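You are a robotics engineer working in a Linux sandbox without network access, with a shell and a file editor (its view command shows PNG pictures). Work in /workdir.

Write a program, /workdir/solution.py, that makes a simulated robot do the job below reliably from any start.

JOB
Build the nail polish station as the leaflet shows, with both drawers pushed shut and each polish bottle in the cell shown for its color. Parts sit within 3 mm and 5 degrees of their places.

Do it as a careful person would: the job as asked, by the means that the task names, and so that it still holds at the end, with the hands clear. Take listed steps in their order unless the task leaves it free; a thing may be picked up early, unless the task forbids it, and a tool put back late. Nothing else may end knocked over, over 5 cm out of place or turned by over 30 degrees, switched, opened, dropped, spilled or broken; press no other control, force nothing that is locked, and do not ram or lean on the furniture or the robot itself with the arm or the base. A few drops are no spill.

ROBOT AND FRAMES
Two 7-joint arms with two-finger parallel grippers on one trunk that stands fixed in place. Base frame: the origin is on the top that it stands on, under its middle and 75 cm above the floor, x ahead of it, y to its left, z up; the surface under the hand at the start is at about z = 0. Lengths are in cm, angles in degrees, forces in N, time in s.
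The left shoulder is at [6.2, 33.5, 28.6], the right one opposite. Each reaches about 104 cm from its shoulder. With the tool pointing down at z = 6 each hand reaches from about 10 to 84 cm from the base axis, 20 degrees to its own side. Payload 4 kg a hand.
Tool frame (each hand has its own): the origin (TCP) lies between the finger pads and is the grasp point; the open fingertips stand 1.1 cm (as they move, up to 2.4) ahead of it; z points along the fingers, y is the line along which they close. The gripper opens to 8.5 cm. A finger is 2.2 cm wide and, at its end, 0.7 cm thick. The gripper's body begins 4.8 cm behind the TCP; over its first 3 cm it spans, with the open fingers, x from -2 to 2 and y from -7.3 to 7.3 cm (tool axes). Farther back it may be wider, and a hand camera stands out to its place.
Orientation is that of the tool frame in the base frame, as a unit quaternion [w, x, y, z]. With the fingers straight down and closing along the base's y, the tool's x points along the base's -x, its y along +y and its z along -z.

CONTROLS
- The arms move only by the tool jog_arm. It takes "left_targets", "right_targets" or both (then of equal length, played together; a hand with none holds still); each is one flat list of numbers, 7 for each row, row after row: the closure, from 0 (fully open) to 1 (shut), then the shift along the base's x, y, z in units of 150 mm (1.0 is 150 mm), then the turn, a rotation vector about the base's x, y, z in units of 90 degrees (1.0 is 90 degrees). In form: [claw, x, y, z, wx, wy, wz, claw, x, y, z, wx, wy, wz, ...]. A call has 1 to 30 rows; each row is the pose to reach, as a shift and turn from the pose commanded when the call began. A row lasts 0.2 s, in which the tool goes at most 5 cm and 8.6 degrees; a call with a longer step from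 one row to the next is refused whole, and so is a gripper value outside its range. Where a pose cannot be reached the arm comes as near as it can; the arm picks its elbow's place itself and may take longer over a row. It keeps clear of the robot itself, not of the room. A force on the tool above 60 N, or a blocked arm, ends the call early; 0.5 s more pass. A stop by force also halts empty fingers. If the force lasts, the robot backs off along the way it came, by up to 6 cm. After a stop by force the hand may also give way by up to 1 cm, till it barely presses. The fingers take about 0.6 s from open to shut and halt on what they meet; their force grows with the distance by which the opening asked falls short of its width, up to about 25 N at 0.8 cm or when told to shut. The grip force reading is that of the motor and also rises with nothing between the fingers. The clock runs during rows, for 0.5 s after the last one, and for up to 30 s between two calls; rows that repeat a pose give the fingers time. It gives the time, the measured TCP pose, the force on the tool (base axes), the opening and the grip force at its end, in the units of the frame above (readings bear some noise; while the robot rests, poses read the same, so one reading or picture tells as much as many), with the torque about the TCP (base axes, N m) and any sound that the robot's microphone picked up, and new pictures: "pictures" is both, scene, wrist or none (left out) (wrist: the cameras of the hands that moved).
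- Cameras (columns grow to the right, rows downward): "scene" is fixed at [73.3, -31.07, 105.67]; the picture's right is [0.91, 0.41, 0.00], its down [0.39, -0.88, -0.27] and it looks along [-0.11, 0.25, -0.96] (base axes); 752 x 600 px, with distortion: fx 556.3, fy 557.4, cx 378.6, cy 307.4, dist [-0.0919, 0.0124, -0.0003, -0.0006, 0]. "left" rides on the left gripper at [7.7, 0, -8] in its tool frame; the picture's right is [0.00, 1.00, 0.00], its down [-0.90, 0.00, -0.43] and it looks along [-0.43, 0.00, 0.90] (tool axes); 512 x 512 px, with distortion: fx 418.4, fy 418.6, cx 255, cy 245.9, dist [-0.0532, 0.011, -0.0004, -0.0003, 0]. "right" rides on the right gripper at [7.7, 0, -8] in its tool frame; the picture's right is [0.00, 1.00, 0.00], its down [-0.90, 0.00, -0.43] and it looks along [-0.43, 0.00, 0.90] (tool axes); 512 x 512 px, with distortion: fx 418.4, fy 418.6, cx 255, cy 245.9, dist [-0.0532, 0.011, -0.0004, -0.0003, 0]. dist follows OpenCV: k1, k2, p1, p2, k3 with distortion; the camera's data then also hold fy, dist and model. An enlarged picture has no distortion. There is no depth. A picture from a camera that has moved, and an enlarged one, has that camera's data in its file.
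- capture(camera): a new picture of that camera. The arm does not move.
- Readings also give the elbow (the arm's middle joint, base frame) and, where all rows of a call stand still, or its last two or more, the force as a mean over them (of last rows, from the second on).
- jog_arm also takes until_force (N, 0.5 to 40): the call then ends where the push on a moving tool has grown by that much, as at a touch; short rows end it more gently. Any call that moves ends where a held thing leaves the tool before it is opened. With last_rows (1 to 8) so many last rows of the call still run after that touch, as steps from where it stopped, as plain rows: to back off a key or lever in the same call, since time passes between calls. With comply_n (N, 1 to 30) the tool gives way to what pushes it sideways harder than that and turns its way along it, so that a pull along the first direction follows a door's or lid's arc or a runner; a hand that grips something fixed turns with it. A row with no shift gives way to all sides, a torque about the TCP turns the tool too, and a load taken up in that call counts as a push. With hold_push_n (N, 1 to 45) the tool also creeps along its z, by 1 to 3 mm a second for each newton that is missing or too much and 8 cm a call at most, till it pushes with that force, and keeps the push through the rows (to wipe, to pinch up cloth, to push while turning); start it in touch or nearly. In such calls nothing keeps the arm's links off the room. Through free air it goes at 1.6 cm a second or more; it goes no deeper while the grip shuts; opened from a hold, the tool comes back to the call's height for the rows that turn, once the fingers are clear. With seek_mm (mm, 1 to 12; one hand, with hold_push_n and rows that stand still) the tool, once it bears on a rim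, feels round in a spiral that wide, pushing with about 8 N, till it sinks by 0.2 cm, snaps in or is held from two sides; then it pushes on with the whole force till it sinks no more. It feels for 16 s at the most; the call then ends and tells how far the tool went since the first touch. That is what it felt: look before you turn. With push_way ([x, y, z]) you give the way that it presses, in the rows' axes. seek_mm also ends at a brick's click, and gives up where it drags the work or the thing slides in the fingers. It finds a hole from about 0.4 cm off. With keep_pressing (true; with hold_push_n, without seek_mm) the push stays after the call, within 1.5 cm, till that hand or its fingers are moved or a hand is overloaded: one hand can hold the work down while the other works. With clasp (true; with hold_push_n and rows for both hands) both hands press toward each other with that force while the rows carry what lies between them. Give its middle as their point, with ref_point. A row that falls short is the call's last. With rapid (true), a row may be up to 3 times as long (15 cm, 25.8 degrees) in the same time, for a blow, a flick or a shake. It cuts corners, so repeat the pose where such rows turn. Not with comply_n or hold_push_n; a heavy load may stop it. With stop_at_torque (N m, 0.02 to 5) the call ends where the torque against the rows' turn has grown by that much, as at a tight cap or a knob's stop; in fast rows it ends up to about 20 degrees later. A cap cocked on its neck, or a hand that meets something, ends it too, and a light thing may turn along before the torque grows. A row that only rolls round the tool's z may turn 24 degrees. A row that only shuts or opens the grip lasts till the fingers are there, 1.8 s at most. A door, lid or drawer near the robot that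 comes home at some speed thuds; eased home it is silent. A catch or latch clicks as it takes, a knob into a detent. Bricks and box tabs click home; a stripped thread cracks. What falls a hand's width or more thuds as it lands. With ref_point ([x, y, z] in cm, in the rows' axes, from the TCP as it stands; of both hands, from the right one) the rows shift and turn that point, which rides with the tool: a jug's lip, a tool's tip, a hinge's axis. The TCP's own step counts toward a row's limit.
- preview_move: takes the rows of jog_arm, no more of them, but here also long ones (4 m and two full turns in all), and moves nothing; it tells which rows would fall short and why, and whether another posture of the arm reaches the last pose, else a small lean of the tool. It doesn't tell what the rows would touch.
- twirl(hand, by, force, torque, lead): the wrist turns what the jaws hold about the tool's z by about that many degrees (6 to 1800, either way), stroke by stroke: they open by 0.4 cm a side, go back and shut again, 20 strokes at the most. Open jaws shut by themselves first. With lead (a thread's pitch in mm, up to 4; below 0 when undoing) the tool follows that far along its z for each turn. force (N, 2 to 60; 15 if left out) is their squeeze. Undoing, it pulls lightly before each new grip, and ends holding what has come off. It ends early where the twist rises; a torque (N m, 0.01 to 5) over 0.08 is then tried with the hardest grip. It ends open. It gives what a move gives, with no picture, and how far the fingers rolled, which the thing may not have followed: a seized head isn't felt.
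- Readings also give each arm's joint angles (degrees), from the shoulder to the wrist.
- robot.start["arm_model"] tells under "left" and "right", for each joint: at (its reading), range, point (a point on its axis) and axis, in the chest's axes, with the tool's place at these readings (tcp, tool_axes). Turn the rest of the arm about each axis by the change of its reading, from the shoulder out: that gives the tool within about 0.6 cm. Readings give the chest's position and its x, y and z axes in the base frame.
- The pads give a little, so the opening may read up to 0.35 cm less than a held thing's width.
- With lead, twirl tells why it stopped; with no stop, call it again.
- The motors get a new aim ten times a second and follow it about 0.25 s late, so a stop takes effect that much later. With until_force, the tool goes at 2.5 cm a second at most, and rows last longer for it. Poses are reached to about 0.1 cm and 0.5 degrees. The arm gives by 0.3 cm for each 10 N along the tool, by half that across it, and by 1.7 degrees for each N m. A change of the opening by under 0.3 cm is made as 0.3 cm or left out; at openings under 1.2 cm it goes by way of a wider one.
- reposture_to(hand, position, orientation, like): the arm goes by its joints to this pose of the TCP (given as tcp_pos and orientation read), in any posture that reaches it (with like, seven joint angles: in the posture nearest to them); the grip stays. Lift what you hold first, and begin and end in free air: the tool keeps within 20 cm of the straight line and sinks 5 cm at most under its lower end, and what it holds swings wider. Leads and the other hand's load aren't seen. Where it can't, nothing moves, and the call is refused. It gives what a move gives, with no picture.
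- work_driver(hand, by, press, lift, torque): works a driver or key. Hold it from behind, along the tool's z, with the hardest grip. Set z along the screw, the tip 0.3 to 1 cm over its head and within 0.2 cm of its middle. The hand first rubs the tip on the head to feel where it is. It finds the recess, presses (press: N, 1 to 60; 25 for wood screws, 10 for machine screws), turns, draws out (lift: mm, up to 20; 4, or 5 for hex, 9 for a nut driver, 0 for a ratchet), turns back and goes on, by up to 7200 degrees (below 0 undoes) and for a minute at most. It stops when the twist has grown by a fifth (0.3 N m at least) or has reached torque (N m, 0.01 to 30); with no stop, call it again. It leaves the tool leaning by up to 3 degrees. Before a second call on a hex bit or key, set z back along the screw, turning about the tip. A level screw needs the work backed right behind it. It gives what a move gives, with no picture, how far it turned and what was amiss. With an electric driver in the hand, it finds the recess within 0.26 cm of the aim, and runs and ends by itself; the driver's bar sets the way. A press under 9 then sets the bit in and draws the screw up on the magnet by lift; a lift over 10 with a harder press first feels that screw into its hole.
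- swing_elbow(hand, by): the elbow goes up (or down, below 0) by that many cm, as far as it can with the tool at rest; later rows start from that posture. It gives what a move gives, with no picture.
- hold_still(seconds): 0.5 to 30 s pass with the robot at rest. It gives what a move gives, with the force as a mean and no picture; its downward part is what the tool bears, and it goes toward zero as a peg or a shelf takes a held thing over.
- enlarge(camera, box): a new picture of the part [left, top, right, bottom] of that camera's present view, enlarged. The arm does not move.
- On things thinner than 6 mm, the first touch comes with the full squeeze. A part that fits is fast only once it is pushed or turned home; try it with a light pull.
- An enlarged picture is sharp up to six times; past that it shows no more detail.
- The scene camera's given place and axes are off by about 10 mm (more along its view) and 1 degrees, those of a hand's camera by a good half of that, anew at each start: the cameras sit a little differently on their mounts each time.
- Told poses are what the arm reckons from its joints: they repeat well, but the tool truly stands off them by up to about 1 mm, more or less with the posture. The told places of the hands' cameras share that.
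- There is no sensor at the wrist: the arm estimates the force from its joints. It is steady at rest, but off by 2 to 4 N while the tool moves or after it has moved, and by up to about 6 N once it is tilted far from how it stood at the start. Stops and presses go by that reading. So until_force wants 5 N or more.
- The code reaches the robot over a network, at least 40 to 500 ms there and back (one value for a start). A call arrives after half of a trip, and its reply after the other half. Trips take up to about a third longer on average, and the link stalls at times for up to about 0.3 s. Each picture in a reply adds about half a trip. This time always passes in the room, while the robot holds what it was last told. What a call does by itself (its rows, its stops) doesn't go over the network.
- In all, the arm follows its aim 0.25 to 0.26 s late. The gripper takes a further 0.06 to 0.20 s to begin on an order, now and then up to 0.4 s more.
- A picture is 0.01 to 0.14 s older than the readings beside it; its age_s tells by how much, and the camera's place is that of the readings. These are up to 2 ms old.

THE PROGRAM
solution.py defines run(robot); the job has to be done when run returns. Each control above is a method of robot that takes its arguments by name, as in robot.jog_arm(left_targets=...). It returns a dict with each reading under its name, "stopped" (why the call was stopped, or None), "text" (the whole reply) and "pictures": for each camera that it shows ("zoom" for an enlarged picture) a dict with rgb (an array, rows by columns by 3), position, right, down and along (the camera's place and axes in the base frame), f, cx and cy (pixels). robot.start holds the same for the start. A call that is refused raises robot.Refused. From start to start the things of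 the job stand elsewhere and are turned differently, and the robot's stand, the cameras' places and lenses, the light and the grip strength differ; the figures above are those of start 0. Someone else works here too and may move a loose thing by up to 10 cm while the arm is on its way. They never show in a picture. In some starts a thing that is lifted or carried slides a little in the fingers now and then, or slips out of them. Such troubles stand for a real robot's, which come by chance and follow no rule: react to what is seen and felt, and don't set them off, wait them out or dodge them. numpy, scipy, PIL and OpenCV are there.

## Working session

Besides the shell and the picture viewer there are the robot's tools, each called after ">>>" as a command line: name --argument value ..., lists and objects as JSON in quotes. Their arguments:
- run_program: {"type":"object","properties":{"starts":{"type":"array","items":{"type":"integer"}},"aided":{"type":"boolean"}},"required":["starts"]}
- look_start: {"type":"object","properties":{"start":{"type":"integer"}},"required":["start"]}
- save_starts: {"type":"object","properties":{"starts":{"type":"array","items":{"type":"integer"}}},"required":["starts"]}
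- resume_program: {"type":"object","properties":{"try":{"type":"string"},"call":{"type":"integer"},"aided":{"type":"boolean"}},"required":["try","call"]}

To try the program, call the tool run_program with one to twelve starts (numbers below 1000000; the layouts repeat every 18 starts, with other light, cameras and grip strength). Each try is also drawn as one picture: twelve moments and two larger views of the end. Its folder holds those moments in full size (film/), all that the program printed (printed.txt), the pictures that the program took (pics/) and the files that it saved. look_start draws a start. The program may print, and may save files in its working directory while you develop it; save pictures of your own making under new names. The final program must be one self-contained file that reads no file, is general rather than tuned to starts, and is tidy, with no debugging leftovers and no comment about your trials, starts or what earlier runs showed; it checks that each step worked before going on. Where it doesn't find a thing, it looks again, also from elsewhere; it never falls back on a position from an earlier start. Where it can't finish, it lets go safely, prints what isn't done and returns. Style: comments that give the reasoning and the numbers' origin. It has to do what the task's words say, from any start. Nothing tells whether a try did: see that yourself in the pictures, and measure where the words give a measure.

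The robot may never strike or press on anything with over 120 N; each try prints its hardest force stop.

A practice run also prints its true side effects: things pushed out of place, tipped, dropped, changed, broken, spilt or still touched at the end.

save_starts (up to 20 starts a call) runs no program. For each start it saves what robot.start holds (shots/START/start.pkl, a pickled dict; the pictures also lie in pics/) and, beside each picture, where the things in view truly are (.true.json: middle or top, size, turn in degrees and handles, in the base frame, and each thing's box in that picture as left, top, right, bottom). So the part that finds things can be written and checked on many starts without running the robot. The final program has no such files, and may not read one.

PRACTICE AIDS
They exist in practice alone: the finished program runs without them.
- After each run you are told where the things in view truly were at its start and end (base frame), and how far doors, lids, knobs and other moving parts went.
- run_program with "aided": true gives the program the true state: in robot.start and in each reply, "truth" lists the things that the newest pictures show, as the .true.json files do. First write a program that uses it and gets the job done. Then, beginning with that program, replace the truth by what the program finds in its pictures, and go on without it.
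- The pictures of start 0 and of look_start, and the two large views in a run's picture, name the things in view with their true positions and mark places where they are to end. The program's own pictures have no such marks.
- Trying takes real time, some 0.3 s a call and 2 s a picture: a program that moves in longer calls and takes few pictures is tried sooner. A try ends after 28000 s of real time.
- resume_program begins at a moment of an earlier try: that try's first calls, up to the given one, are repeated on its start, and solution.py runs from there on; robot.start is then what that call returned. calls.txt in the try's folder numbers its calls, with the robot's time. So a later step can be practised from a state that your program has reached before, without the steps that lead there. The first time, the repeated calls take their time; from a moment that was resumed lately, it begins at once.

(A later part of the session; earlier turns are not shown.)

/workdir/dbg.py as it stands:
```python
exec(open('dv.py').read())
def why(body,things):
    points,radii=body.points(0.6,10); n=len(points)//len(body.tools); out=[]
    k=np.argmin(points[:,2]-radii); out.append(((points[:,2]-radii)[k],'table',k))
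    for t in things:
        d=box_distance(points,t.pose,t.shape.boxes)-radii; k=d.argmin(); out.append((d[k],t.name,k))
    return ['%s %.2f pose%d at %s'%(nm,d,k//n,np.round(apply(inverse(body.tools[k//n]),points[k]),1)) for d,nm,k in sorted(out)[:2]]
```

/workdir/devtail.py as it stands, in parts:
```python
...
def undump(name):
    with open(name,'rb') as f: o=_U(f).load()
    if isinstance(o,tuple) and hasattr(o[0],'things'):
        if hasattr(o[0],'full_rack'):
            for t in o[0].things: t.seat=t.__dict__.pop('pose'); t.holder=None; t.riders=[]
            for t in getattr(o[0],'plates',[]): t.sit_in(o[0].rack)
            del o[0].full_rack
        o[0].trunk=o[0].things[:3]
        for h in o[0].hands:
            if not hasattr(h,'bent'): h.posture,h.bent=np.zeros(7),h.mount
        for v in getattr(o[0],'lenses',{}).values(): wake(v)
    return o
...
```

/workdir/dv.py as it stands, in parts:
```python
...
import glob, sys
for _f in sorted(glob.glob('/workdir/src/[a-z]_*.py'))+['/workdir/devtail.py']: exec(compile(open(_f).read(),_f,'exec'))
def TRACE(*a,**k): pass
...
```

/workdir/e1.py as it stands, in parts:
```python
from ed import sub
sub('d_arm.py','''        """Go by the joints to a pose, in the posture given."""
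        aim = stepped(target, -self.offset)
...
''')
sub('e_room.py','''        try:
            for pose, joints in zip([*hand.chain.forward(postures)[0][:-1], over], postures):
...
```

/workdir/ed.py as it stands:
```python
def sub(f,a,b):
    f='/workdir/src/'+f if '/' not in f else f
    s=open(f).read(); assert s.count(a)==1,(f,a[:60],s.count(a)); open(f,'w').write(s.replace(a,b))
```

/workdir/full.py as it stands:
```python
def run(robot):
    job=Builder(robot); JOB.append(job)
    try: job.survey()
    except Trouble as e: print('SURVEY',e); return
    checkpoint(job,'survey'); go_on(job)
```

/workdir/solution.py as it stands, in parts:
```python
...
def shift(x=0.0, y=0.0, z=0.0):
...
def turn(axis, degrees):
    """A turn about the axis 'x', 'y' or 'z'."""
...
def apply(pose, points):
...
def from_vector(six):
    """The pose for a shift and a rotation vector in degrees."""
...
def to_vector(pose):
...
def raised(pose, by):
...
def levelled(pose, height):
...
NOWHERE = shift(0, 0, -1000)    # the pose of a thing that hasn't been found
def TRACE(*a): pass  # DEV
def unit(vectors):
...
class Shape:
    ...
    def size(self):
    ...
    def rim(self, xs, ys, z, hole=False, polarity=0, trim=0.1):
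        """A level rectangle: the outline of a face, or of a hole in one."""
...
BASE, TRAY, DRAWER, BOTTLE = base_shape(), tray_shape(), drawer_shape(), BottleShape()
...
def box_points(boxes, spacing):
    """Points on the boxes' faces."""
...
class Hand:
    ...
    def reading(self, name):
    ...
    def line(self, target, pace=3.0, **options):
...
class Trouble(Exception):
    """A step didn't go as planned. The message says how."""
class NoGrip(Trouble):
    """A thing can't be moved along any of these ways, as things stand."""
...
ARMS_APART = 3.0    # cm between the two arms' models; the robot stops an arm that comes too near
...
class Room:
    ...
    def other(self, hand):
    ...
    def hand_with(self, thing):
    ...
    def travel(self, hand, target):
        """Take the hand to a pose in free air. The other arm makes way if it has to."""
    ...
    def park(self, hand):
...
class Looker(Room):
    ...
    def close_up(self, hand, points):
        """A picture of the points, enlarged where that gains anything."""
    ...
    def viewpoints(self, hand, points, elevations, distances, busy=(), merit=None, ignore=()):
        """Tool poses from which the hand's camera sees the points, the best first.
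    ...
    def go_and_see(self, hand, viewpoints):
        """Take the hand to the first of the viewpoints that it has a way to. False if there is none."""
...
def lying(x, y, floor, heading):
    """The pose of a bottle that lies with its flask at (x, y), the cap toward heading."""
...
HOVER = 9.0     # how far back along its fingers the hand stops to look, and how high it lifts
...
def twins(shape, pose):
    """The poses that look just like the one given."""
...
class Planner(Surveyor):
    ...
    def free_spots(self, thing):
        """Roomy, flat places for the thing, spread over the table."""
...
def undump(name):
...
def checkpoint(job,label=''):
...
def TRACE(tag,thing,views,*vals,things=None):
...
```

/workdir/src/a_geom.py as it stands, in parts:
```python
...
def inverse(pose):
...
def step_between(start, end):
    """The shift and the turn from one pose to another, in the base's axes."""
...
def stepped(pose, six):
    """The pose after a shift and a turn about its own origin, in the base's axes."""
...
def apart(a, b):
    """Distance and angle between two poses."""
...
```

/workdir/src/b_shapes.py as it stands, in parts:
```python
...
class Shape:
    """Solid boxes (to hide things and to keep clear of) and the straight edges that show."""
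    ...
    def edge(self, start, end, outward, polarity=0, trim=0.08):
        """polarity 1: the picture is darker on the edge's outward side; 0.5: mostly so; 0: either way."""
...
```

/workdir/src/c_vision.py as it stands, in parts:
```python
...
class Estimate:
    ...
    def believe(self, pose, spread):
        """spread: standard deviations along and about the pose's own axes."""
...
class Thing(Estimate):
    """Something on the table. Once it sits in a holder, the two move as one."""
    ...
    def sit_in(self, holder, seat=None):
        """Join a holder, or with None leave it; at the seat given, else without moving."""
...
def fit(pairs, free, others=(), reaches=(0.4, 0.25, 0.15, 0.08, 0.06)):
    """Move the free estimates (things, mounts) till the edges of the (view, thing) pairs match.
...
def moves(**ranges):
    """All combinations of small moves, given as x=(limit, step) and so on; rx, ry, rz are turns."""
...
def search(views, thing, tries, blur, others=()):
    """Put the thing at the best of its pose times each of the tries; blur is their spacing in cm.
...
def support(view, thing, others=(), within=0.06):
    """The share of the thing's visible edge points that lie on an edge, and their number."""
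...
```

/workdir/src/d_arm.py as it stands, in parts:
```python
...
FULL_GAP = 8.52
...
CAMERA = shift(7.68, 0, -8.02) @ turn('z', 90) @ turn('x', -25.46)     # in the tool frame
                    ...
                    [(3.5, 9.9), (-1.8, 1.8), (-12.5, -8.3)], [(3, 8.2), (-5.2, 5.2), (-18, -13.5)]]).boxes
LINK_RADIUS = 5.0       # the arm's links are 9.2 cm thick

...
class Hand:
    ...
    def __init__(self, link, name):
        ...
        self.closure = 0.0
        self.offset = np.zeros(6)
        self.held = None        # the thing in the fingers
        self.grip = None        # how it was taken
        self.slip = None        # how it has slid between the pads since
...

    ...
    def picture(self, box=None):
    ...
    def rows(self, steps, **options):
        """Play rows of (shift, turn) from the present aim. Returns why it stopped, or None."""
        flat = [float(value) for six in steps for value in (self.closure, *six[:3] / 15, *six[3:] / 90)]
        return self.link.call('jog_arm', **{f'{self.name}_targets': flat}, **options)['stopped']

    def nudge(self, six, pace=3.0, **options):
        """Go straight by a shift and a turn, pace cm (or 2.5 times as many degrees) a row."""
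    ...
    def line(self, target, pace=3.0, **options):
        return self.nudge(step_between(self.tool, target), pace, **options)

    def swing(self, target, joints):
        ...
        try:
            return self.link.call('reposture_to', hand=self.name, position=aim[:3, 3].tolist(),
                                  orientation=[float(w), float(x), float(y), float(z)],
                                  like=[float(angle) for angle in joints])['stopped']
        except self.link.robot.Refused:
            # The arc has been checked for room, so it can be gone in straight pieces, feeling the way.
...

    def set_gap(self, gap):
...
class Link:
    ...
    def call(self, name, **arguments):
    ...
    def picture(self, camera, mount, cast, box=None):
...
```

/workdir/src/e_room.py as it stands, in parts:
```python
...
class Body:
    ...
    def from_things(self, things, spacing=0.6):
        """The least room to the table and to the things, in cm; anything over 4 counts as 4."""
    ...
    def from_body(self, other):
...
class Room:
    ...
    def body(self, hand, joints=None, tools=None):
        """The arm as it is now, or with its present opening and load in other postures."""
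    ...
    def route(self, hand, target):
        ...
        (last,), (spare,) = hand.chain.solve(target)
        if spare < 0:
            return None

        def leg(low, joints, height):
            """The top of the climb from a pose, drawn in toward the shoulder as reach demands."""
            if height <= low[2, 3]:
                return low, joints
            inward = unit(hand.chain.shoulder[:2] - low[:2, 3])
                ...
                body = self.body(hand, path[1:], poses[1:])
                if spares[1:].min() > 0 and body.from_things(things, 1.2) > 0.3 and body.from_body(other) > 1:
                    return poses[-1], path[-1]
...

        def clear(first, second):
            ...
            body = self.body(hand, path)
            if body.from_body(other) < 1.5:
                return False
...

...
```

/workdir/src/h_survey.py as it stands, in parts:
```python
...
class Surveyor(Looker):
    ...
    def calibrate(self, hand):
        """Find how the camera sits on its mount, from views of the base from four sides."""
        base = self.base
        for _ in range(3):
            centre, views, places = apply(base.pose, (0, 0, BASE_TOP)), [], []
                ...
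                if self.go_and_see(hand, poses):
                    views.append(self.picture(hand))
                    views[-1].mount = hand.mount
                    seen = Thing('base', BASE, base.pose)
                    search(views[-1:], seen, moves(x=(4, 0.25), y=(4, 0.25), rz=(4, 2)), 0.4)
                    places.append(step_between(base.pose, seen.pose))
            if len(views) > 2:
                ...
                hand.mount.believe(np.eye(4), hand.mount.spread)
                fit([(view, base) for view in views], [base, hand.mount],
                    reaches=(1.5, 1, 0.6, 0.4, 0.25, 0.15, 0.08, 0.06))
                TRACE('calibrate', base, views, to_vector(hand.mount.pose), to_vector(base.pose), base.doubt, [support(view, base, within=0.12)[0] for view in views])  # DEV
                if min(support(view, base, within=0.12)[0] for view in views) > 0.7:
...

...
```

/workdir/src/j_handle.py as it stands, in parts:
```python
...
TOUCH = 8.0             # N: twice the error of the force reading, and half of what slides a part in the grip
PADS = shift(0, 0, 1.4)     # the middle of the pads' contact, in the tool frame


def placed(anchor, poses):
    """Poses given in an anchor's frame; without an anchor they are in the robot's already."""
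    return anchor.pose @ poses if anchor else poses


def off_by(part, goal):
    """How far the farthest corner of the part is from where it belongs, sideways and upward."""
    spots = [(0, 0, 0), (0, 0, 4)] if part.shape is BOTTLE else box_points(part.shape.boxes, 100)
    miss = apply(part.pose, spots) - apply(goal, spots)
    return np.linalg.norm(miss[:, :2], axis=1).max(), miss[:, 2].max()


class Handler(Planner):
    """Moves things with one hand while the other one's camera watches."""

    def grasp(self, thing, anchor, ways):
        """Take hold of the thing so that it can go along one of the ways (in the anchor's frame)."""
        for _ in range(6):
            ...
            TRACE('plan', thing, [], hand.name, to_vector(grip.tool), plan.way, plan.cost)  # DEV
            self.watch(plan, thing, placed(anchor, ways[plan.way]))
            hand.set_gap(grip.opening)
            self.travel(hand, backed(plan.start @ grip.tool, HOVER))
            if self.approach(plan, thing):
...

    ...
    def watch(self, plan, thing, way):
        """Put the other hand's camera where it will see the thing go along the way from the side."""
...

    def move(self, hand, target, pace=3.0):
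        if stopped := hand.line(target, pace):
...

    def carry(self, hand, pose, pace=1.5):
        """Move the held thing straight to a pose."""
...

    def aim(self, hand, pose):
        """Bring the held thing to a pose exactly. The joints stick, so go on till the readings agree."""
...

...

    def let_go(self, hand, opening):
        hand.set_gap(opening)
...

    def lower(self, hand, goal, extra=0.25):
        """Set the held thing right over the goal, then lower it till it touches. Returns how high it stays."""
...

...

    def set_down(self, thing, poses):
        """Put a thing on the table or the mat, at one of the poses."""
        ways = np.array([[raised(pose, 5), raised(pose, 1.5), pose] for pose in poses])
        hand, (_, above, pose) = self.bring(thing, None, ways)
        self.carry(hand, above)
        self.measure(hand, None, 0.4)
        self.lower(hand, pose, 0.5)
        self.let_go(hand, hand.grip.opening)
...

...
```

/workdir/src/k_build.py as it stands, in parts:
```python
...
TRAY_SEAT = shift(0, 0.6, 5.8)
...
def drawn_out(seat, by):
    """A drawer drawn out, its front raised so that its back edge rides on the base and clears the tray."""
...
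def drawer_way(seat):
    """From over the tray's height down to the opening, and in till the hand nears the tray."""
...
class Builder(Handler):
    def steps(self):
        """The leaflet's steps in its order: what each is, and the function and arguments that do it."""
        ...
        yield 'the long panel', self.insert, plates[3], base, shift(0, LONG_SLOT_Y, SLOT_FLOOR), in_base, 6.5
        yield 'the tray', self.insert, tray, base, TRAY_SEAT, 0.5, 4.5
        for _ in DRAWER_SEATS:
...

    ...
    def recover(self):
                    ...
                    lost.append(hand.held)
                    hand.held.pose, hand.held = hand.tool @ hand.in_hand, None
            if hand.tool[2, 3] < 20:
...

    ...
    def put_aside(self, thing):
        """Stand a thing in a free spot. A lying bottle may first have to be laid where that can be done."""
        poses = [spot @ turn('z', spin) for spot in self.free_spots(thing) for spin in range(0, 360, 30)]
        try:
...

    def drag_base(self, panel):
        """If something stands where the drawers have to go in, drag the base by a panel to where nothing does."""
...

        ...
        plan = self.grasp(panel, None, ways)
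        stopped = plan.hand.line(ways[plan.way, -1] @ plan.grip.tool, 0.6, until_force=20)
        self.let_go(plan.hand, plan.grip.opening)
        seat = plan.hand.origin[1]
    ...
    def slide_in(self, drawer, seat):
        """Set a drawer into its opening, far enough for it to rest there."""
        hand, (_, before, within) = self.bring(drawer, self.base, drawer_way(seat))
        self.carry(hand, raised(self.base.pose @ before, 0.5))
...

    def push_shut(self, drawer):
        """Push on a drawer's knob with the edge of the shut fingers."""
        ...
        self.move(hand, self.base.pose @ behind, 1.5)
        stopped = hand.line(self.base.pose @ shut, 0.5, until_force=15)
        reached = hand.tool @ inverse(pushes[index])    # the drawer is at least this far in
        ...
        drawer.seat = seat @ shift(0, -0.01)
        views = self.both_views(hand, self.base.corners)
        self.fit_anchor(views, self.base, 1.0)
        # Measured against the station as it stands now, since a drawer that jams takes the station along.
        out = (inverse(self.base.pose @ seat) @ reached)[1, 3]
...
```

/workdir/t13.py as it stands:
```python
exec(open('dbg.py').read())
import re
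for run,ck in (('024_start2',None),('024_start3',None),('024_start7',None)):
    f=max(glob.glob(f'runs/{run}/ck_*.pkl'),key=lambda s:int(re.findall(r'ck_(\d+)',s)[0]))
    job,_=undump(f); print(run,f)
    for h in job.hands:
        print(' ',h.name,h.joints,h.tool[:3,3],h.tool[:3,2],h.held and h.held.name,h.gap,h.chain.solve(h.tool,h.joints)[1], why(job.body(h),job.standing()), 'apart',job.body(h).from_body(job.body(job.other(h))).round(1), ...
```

```bash
cd /workdir && cp -r src src_024 && cat > e2.py <<'E'
from ed import sub
# ---- arm
sub('d_arm.py','''LINK_RADIUS = 5.0 ''','''

def open_pads():
    """The edges of the open pads that a hand's own camera sees: their pale sides, and their rubber faces."""
    shape = Shape([], spacing=0.08)
    for side in (-1, 1):
        for x, y, outward, polarity in ((1.1, 4.39, -1, 1), (1.1, 4.91, 1, 1), (-1.1, FULL_GAP / 2, -1, -1)):
            shape.edge((x, side * y, -2.3), (x, side * y, -0.3), (0, side * outward, 0), polarity)
        shape.edge((1.1, side * 4.39, -2.65), (1.1, side * 4.91, -2.65), (0, 0, -1), 1)
    return shape


OPEN_PADS = open_pads()
LINK_RADIUS = 5.0 ''')
sub('d_arm.py','''        self.offset = np.zeros(6)
''','''        self.offset = np.zeros(6)
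        self.aimed = self.told  # the pose last commanded
''')
sub('d_arm.py','''        return self.link.call('jog_arm', **{f'{self.name}_targets': flat}, **options)['stopped']
''','''        stopped = self.link.call('jog_arm', **{f'{self.name}_targets': flat}, **options)['stopped']
        return self.note_aim(stepped(self.aimed, steps[-1]), stopped)

    def note_aim(self, aim, stopped):
        # The tool scatters by 0.3 mm about its aim, so the aim is the steadier one to step from.
        distance, angle = apart(aim, self.told)
        self.aimed = self.told if stopped or distance > 0.7 or angle > 3 else aim
        return stopped
''')
sub('d_arm.py','''        return self.nudge(step_between(self.tool, target), pace, **options)
''','''        return self.nudge(step_between(stepped(self.aimed, self.offset), target), pace, **options)

    def glide(self, poses, **options):
        """Go through up to 30 poses, a row each."""
        return self.rows([step_between(stepped(self.aimed, self.offset), pose) for pose in poses], **options)
''')
sub('d_arm.py','''            return self.link.call('reposture_to', hand=self.name, position=aim[:3, 3].tolist(),
                                  orientation=[float(w), float(x), float(y), float(z)],
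                                  like=[float(angle) for angle in joints])['stopped']
''','''            reply = self.link.call('reposture_to', hand=self.name, position=aim[:3, 3].tolist(),
                                   orientation=[float(w), float(x), float(y), float(z)],
                                   like=[float(angle) for angle in joints])
            return self.note_aim(aim, reply['stopped'])
''')
# ---- routes
sub('e_room.py','''        if spare < 0:
            return None

''','''        if spare < 0:
            return None
        # A hand that is already closer to something than the margins allow must still get away.
        now = self.body(hand)
        margin, berth = min(0.3, now.from_things(things, 1.2) - 0.2), min(1.5, now.from_body(other) - 1)

''')
sub('e_room.py','''body.from_things(things, 1.2) > 0.3 and body.from_body(other) > 1:''','''body.from_things(things, 1.2) > margin and body.from_body(other) > berth:''')
sub('e_room.py','''            if body.from_body(other) < 1.5:''','''            if body.from_body(other) < berth:''')
# ---- calibration
sub('h_survey.py','''        """Find how the camera sits on its mount, from views of the base from four sides."""
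        base = self.base
''','''        """Find how the camera sits on its mount, from its own fingers and from the base seen from four sides."""
        base = self.base
        hand.set_gap(FULL_GAP)
''')
sub('h_survey.py','''                    views.append(self.picture(hand))
''','''                    views.append(hand.picture())
''')
sub('h_survey.py','''                    search(views[-1:], seen, moves(x=(4, 0.25), y=(4, 0.25), rz=(4, 2)), 0.4)
''','''                    search(views[-1:], seen, moves(x=(4, 0.25), y=(4, 0.25), rz=(4, 2)), 0.4, [fingers(views[-1])])
''')
sub('h_survey.py','''                fit([(view, base) for view in views], [base, hand.mount],
                    reaches=(1.5, 1, 0.6, 0.4, 0.25, 0.15, 0.08, 0.06))
''','''                pairs = [(view, base) for view in views]
                fit(pairs, [base, hand.mount], reaches=(1.5, 1, 0.6, 0.4, 0.25))
                # The base alone leaves the fingers up to 2 mm off, enough to strain a part in its slot.
                pairs += [(view, Thing('pads', OPEN_PADS, view.told @ inverse(CAMERA))) for view in views]
                fit(pairs, [base, hand.mount], reaches=(0.4, 0.3, 0.25, 0.15, 0.08, 0.06))
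''')
sub('h_survey.py',''', 0.4, [fingers(views[-1])])''',''', 0.4)''')
sub('h_survey.py','''[support(view, base, within=0.12)[0] for view in views])  # DEV''','''[support(*pair)[0] for pair in pairs])  # DEV''')
E
python3 e2.py; grep -n "def watch" -A14 src/j_handle.py | head -3
python3 - <<'E'
s=open('/workdir/devtail.py').read()
s=s.replace("            if not hasattr(h,'bent')","            if not hasattr(h,'aimed'): h.aimed=h.told\n            if not hasattr(h,'bent')")
open('/workdir/devtail.py','w').write(s)
E
sed -i 's/^    for h in job.hands:$/    for t in job.things:\n        if t.shape is TRAY and t.pose[2,3]>20: t.pose=NOWHERE\n    for h in job.hands:/' t13.py; python3 t13.py | sed 's/.*apart/apart/'
```

```text
107:    def watch(self, plan, thing, way):
108-        """Put the other hand's camera where it will see the thing go along the way from the side."""
109-        # The working hand's own camera looks along its pads, so the view across them adds most.
024_start2 runs/024_start2/ck_418.pkl
apart -1.7 route True
apart -1.7 route True
024_start3 runs/024_start3/ck_543.pkl
apart -1.2 route True
apart -1.2 route True
024_start7 runs/024_start7/ck_217.pkl
apart 20.3 route True
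apart 20.3 route True
```

```bash
cd /workdir && cat >> src/c_vision.py <<'E'
def track(views, thing, searches, others):
    """Fit a thing that may have moved: from where it was, then from the best of each (tries, blur).

    The first view is the measure of the others, whose cameras may shift a little to agree with it.
    """
    free = [thing] + [view.mount for view in views[1:]]
    starts, best = [item.pose for item in free], (-np.inf, 0.0, None)
    for rank, wider in enumerate([None, *searches]):
        if rank > 1 and best[1] > 0.8:      # a right fit has 85 % or more, a wrong one under 70
            break
        for item, pose in zip(free, starts):
            item.pose = pose
        if wider:
            search(views, thing, *wider, others)
        thing.believe(thing.pose, thing.spread)
        fit([(view, thing) for view in views], free, others, (0.3, 0.2, 0.12, 0.08))
        shares, counts = np.array([support(view, thing, others, 0.08) for view in views]).T
        score = counts @ (shares - 0.4 - 0.02 * rank)
        if score > best[0]:
            best = score, shares @ counts / max(counts.sum(), 1), [item.pose for item in free]
    for item, pose in zip(free, best[2]):
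        item.pose = pose
    thing.believe(thing.pose, thing.spread)


E
python3 - <<'E'
s=open('/workdir/src/j_handle.py').read()
def cut(a,b,new):
    global s
    i=s.index(a); j=s.index(b,i) if b else len(s); s=s[:i]+new+s[j:]
cut('PADS = shift','def placed','''PADS = shift(0, 0, 1.4)     # the middle of the pads' contact, in the tool frame
SEATED = 0.2            # cm: half of the shallowest seat, the tray's, and over twice the cameras' error
# Near and wide searches, with their spacing: for a thing nudged on the table, and one that slid between the pads.
NUDGES = [(moves(x=(far, far / 7), y=(far, far / 7), rz=(3 * far, 0.9 * far)), far / 6) for far in (0.8, 2.0)]
SLIDES = [(moves(x=(far, far / 10), z=(far, far / 10), ry=(10 * far, 1.2 * far)), far / 8) for far in (0.7, 2.0)]
# If a part doesn't go in where the cameras say, they may be off by this much.
GUESSES = [shift(x, y) for x, y in ((0, 0), (0, 0), (0, 0), (0.1, 0), (-0.1, 0), (0, 0.1), (0, -0.1))]


''')
cut('def off_by','class Handler','''def off_by(part, goal):
    """How far the farthest corner of the part is from where it belongs: sideways, and up or down."""
    spots = [(0, 0, 0), (0, 0, 4)] if part.shape is BOTTLE else box_points(part.shape.boxes, 100)
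    miss = apply(part.pose, spots) - apply(goal, spots)
    return np.linalg.norm(miss[:, :2], axis=1).max(), max(miss[:, 2], key=abs)


def is_plate(thing):
    return thing.shape.size[1] < 1


''')
s=s.replace('''            self.watch(plan, thing, placed(anchor, ways[plan.way]))
            hand.set_gap(grip.opening)
''','''            # An elbow may stray from its planned place, hence twice the usual room.
            if self.body(self.other(hand)).from_body(plan.pick) < 2 * ARMS_APART:
                self.park(self.other(hand))
            hand.set_gap(grip.opening)
''')
cut('    def watch(','    def move(','''    def watch(self, plan, thing, way, unlike=None):
        """Put the other hand's camera where it will see the thing go along the way, if asked unlike a view."""
        outline = thing.shape.points[::12] if len(thing.shape.points) else box_points(thing.shape.boxes, 2)
        points = np.r_[apply(way[-2], outline), apply(raised(way[-2], 3), outline)]

        def merit(eye):
            sight = unit((points.mean(axis=0) - eye)[:2])
            if unlike:
                return -0.8 * abs(sight @ unit(unlike.pose[:2, 2]))
            if thing.shape in (TRAY, DRAWER):       # what these go into shows from the front only
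                return 0.6 * sight @ way[-1][:2, 1]
            # The working hand's own camera looks along its pads, so the view across them adds most.
            return (0.8 if is_plate(thing) else 0.2) * abs(sight @ plan.place.tools[-1][:2, 1])

        watcher, busy = self.other(plan.hand), [self.body(plan.hand), plan.place]
        if not self.go_and_see(watcher, self.viewpoints(watcher, points, (32, 45, 58), (26, 34), busy, merit, [thing])):
            self.park(watcher)

''')
cut('    def aim(','    def let_go(','''    def side_view(self, hand, things):
        """A close picture of things by the hand: from the other hand, or failing that the scene camera."""
        watcher, points = self.other(hand), np.concatenate([thing.corners for thing in things])
        x, y, depth = apply(inverse(watcher.tool @ CAMERA), points.mean(axis=0))
        return self.close_up(watcher if depth < 45 and max(abs(x), abs(y)) < 0.5 * depth else None, points)

    def both_views(self, hand, things):
        return [self.picture(hand), self.side_view(hand, things)]

    def third_view(self, plan, anchor, way):
        """A picture from yet another side. One camera alone judges distance only to 2 mm or so."""
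        part = plan.hand.held
        self.watch(plan, part, anchor.pose @ way, unlike=self.side_view(plan.hand, [part, anchor]))
        view = self.side_view(plan.hand, [part, anchor])
        self.watch(plan, part, anchor.pose @ way)
        return view

    def fit_anchor(self, views, anchor):
        """Fit an anchor that may have been nudged. It also ties the other cameras to the first."""
        self.base.pose = levelled(self.base.pose, 0)
        anchor.believe(anchor.pose, (0.3, 0.3, 0.15, 0.3, 0.3, 1))
        track(views, anchor, NUDGES, self.things)

    def confirm(self, views, thing, least):
        """Raise Trouble unless that share of the thing's edges is where it should be, in each view that shows it."""
        shares, counts = np.array([support(view, thing, self.things, 0.08) for view in views]).T
        TRACE('confirm', thing, [], shares, counts)  # DEV
        if counts.max() < 15 or np.any(shares[counts >= min(counts.max(), 30)] < least):
            raise Trouble(f'the {thing.name} is not where it should show in the pictures')

    def measure(self, hand, anchor, more_views=()):
        """See where the held thing and the anchor truly are."""
        part, anchors = hand.held, [anchor] if anchor else []
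        part.pose = hand.tool @ hand.in_hand
        views = [*self.both_views(hand, [part, *anchors]), *more_views]
        if anchor:
            self.fit_anchor(views, anchor)
        # Between flat pads a thing can only slide and swivel; the rest is the cameras' error.
        wobble = 0.4 if is_plate(part) else 1.5
        pads = Thing('pads', Shape([]), hand.tool @ PADS @ hand.slip, (0.3, 0.06, 0.3, wobble, 3, wobble))
        part.sit_in(pads, inverse(hand.grip.tool @ PADS))
        track(views, pads, SLIDES, self.things)
        fit([(view, thing) for view in views for thing in (pads, *anchors)],
            [pads, *anchors, *(view.mount for view in views[1:])], self.things, (0.15, 0.1, 0.06))
        part.sit_in(None)
        slip = to_vector(inverse(hand.tool @ PADS) @ pads.pose)
        TRACE('measure', part, views, slip, to_vector(inverse(views[1].mount.prior) @ views[1].mount.pose), things=[part, *anchors])  # DEV
        self.confirm(views, part, 0.5)
        hand.slip = from_vector(slip * (1, 0, 1, 0, 1, 0))
        hand.in_hand = inverse(hand.tool) @ part.pose
        if anchor:
            self.confirm(views, anchor, 0.55)

''')
cut('    def lower(','    def set_down(','''    def lower(self, hand, goal, extra=0.25, weave=0.0):
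        """Lower the held thing onto the goal till it touches, if asked circling a little to ease a jam."""
        tool = goal @ inverse(hand.in_hand)
        above = max(hand.tool[2, 3] - tool[2, 3] - 0.15, 0)
        heights = np.linspace(above, -extra, 24 if weave else min(int(above / 0.3) + 3, 30))
        stopped = hand.glide([shift(weave * np.cos(0.8 * k), weave * np.sin(0.8 * k), height) @ tool
                              for k, height in enumerate(heights)] + [raised(tool, -extra)], until_force=TOUCH + 20 * weave)
        TRACE('lower', hand.held, [], weave, hand.tool[2, 3] - tool[2, 3], hand.reading('wrist_force'), stopped and stopped[:60])  # DEV

    def feed(self, hand, mouth, end):
        """Lead a held plate 4 mm into its slot or grooves: the corner at one end first, then the other.

        The fits leave 0.5 mm a side, no more than arm and cameras are off. With the plate aslant, each
        corner has only its sideways place to find, and weaving by 1.5 mm on the way down finds that.
        """
        length, weave = hand.held.shape.size[0], 0.15 * np.sin(np.arange(1, 25) * np.pi / 4)
        corner = shift(end * length / 2)

        def tool(along, aside, height, rise, swing):
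            """The leading corner shifted; the other one raised, and swung aside, about it."""
            return (mouth @ shift(end * along, aside, height) @ corner @ turn('z', np.degrees(swing / length))
                    @ turn('y', end * np.degrees(rise / length)) @ inverse(hand.in_hand @ corner))

        # The first corner comes in short of its end, and is then pushed up to it to make room for the second.
        first = [tool(-0.13, aside, height, 0.8, 0) for aside, height in zip(weave, np.linspace(0.15, -0.4, 24))]
        second = [tool(0.07, 0, -0.4, rise, swing) for swing, rise in zip(weave, np.linspace(0.6, 0, 24))]
        for poses in ([tool(-0.13, 0, 0.25, 0.8, 0)] * 3 + first, [tool(0.07, 0, -0.4, 0.7, 0)] * 3 + second):
            stopped = hand.glide(poses, until_force=1.5 * TOUCH)
            TRACE('feed', hand.held, [], end, to_vector(inverse(mouth) @ hand.tool @ hand.in_hand), hand.reading('wrist_force'), stopped and stopped[:20])  # DEV
            if stopped:
                break

    def bring(self, part, anchor, ways):
        """Fetch a part to the beginning of one of the ways. Returns the plan and that way."""
        if self.hand_with(part):
            plan = self.plan(part, placed(anchor, ways))
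            if plan is None:
                raise NoGrip(part, placed(anchor, ways))
        else:
            plan = self.grasp(part, anchor, ways)
            self.move(plan.hand, raised(plan.hand.tool, HOVER), 1.5)
        hand, way = plan.hand, ways[plan.way]
        self.travel(hand, placed(anchor, way[0]) @ inverse(hand.in_hand))
        self.watch(plan, part, placed(anchor, way))
        self.measure(hand, anchor)
        self.carry(hand, placed(anchor, way[0]))
        checkpoint(self, 'over ' + part.name)  # DEV
        return plan, way

    def insert(self, part, anchor, seat, depth, clear):
        """Put a part into its seat in the anchor, depth below the rim. It comes in clear cm over the seat."""
        ways = np.array([[raised(twin, clear), raised(twin, depth), twin] for twin in twins(part.shape, seat)])
        plan, way = self.bring(part, anchor, ways)
        hand, seat = plan.hand, way[-1]
        near_end = 1 if hand.grip.tool[0, 3] > 0 else -1
        for attempt, guess in enumerate(GUESSES):
            self.carry(hand, raised(anchor.pose @ seat, depth + 0.8), 0.8)
            # The tray hides the base from the camera of the hand that holds it.
            self.measure(hand, anchor, [self.third_view(plan, anchor, way)] if part.shape is TRAY or attempt > 1 else [])
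            goal = anchor.pose @ seat @ guess
            if is_plate(part):
                self.feed(hand, raised(goal, depth), near_end * (-1) ** attempt)
            else:
                self.carry(hand, raised(goal, depth + 0.4))
                self.lower(hand, goal)
            if self.sink(hand, anchor, seat, depth):
                self.let_go(hand, hand.grip.opening)
                return self.verify(hand, part, anchor, seat)
            self.move(hand, raised(hand.tool, max((anchor.pose @ seat - part.pose)[2, 3] + depth + 0.8, 0.5)), 0.5)
        raise Trouble(f'the {part.name} does not go in')

    def sink(self, hand, anchor, seat, depth):
        """If the held part has got past the rim, lower it the rest of the way. Returns whether it is down."""
        for weave in (0, 0.1, 0.2, None):
            self.measure(hand, anchor)
            aside, high = off_by(hand.held, anchor.pose @ seat)
            TRACE('home', hand.held, [], aside, high, to_vector(inverse(anchor.pose @ seat) @ hand.held.pose))  # DEV
            if weave is None or not SEATED < high < depth - 0.12:
                return abs(high) <= SEATED and aside < 0.5
            self.lower(hand, anchor.pose @ seat, weave=weave)

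    def verify(self, hand, part, anchor, seat):
        """See whether the part that was let go sits in its seat, and count it to the anchor if so."""
        part.sit_in(None, anchor.pose @ seat)
        views = self.both_views(hand, [part, anchor])
        self.fit_anchor(views, anchor)
        part.believe(anchor.pose @ seat, (0.2, 0.2, 0.3, 2, 2, 1))
        track(views, part, SLIDES, self.things)
        fit([(view, thing) for view in views for thing in (part, anchor)], [part, anchor, views[1].mount],
            self.things, (0.12, 0.08))
        aside, high = off_by(part, anchor.pose @ seat)
        TRACE('verify', part, views, aside, high, to_vector(inverse(anchor.pose @ seat) @ part.pose), things=[part, anchor])  # DEV
        self.confirm(views, anchor, 0.65)
        self.confirm(views, part, 0.72)
        if aside > 0.45 or abs(high) > 0.27:
            raise Trouble(f'the {part.name} does not sit in its place')
        part.sit_in(anchor, seat)

''')
s=s.replace('''        hand, (_, above, pose) = self.bring(thing, None, ways)
        self.carry(hand, above)
        self.measure(hand, None, 0.4)
''','''        plan, (_, above, pose) = self.bring(thing, None, ways)
        hand = plan.hand
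        self.carry(hand, above)
        self.measure(hand, None)
''')
s=s.replace("min(int(above / 0.3) + 3, 30))","min(int(above / 0.3) + 3, 29))")
open('/workdir/src/j_handle.py','w').write(s)

s=open('/workdir/src/k_build.py').read()
s=s.replace("self.insert, tray, base, TRAY_SEAT, 0.5, 4.5","self.insert, tray, base, TRAY_SEAT, 0.4, 4.5")
s=s.replace("hand.held.pose, hand.held = hand.tool @ hand.in_hand, None","hand.held.pose, hand.held = NOWHERE, None")
cut("        poses = [spot @ turn('z', spin) for spot in self.free_spots","    def drag_base",'''        spots = self.free_spots(thing)
        upright = [spot @ turn('z', spin) for spot in spots for spin in range(0, 360, 30)]
        try:
            return self.set_down(thing, upright)
        except NoGrip:
            if thing.shape is not BOTTLE or self.hand_with(thing):
                raise
        # Standing it up takes a hand that leans over its cap, and arms lean best away from their shoulders.
        now, poses = thing.pose, []
        for spot, hand in itertools.product(spots, self.hands):
            x, y, _ = hand.chain.shoulder - spot[:3, 3]
            thing.pose = spot @ lying(0, 0, 0, np.degrees(np.arctan2(y, x)))
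            if len(poses) < 8 and self.plan(thing, set_down_ways(upright)):
                poses += [thing.pose, thing.pose @ turn('z', 180)]
        thing.pose = now
        if not poses:
            raise Trouble(f'there is no place to lay the {thing.name}')
        self.set_down(thing, poses)

''')
s=s.replace('''        stopped = plan.hand.line(ways[plan.way, -1] @ plan.grip.tool, 0.6, until_force=20)
''','''        self.watch(plan, panel, ways[plan.way])
        stopped = plan.hand.line(ways[plan.way, -1] @ plan.grip.tool, 0.6, until_force=20)
        TRACE('dragged', panel, [], plan.hand.reading('wrist_force'), stopped)  # DEV
''')
cut("        hand, (_, before, within) = self.bring(drawer","    def push_shut",'''        plan, way = self.bring(drawer, self.base, drawer_way(seat))
        hand, (_, before, within) = plan.hand, way
        self.carry(hand, raised(self.base.pose @ before, 0.5))
        for attempt, aside in enumerate((0, 0, 0.15, -0.15, 0.3, -0.3)):      # the opening leaves 0.1 a side
            self.measure(hand, self.base, [self.third_view(plan, self.base, way)] if attempt == 1 else [])
            # Aimed a hair low, its back edge is sure to lie on the base.
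            self.carry(hand, self.base.pose @ shift(aside, 0, -0.08) @ before)
            entered = shift(aside, 0, -0.08) @ drawn_out(seat, 8.3)      # 1.3 cm in between the panels
            stopped = hand.line(self.base.pose @ entered @ inverse(hand.in_hand), 0.3, until_force=TOUCH)
            self.measure(hand, self.base)
            miss = to_vector(inverse(self.base.pose @ entered) @ drawer.pose)
            TRACE('enter', drawer, [], miss, hand.reading('wrist_force'), stopped)  # DEV
            if miss[1] > -0.6:
                break
            self.carry(hand, raised(self.base.pose @ before, 0.3), 0.5)
        else:
            raise Trouble('the drawer does not go in')
        stopped = hand.nudge(unit(self.base.pose[:3, 1]) * (within[1, 3] - entered[1, 3] - miss[1]), 0.3, until_force=TOUCH)
        self.measure(hand, self.base)
        out = (inverse(self.base.pose @ seat) @ drawer.pose)[1, 3]
        TRACE('within', drawer, [], to_vector(inverse(self.base.pose @ within) @ drawer.pose), hand.reading('wrist_force'), stopped)  # DEV
        self.let_go(hand, hand.grip.opening)
        drawer.sit_in(self.base, seat @ shift(0, out))

''')
s=s.replace("stopped = hand.line(self.base.pose @ shut, 0.5, until_force=15)","""# Aimed well past shut, the push ends by touch. Much more force than that would shove the station.
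        stopped = hand.line(self.base.pose @ shift(0, 0.5) @ shut, 0.5, until_force=TOUCH)""")
s=s.replace('''        views = self.both_views(hand, self.base.corners)
        self.fit_anchor(views, self.base, 1.0)
''','''        views = self.both_views(hand, [self.base])
        self.fit_anchor(views, self.base)
''')
open('/workdir/src/k_build.py','w').write(s)
from ed import sub
sub('j_handle.py','''        ways = np.array([[raised(pose, 5), raised(pose, 1.5), pose] for pose in poses])
        plan, (_, above, pose) = self.bring(thing, None, ways)
''','''        plan, (_, above, pose) = self.bring(thing, None, set_down_ways(poses))
''')
sub('j_handle.py','''def is_plate(thing):''','''def set_down_ways(poses):
    return np.array([[raised(pose, 5), raised(pose, 1.5), pose] for pose in poses]).reshape(-1, 3, 4, 4)


def is_plate(thing):''')
E
./mk.sh full.py; python3 -m pyflakes solution.py 2>/dev/null | head; python3 - <<'E'
exec(open('/workdir/dbg.py').read())
import time
job,_=undump('runs/024_start1/ck_536.pkl'); b=job.bottles['teal']
def sd(thing,poses):
    p=job.plan(thing,set_down_ways(poses)); print(len(poses),p and (p.cost,p.hand.name,poses[p.way][:3,2:].T))
    if not p: raise NoGrip(thing,None)
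job.set_down=sd; t=time.time(); job.put_aside(b); print(time.time()-t)
E
```

```text
84 None
6 (np.float64(3.3203536874779696), 'right', array([[-0.49, -0.87, 0],
       [36.97, 21.75, 2.5]]))
36.32207751274109
```

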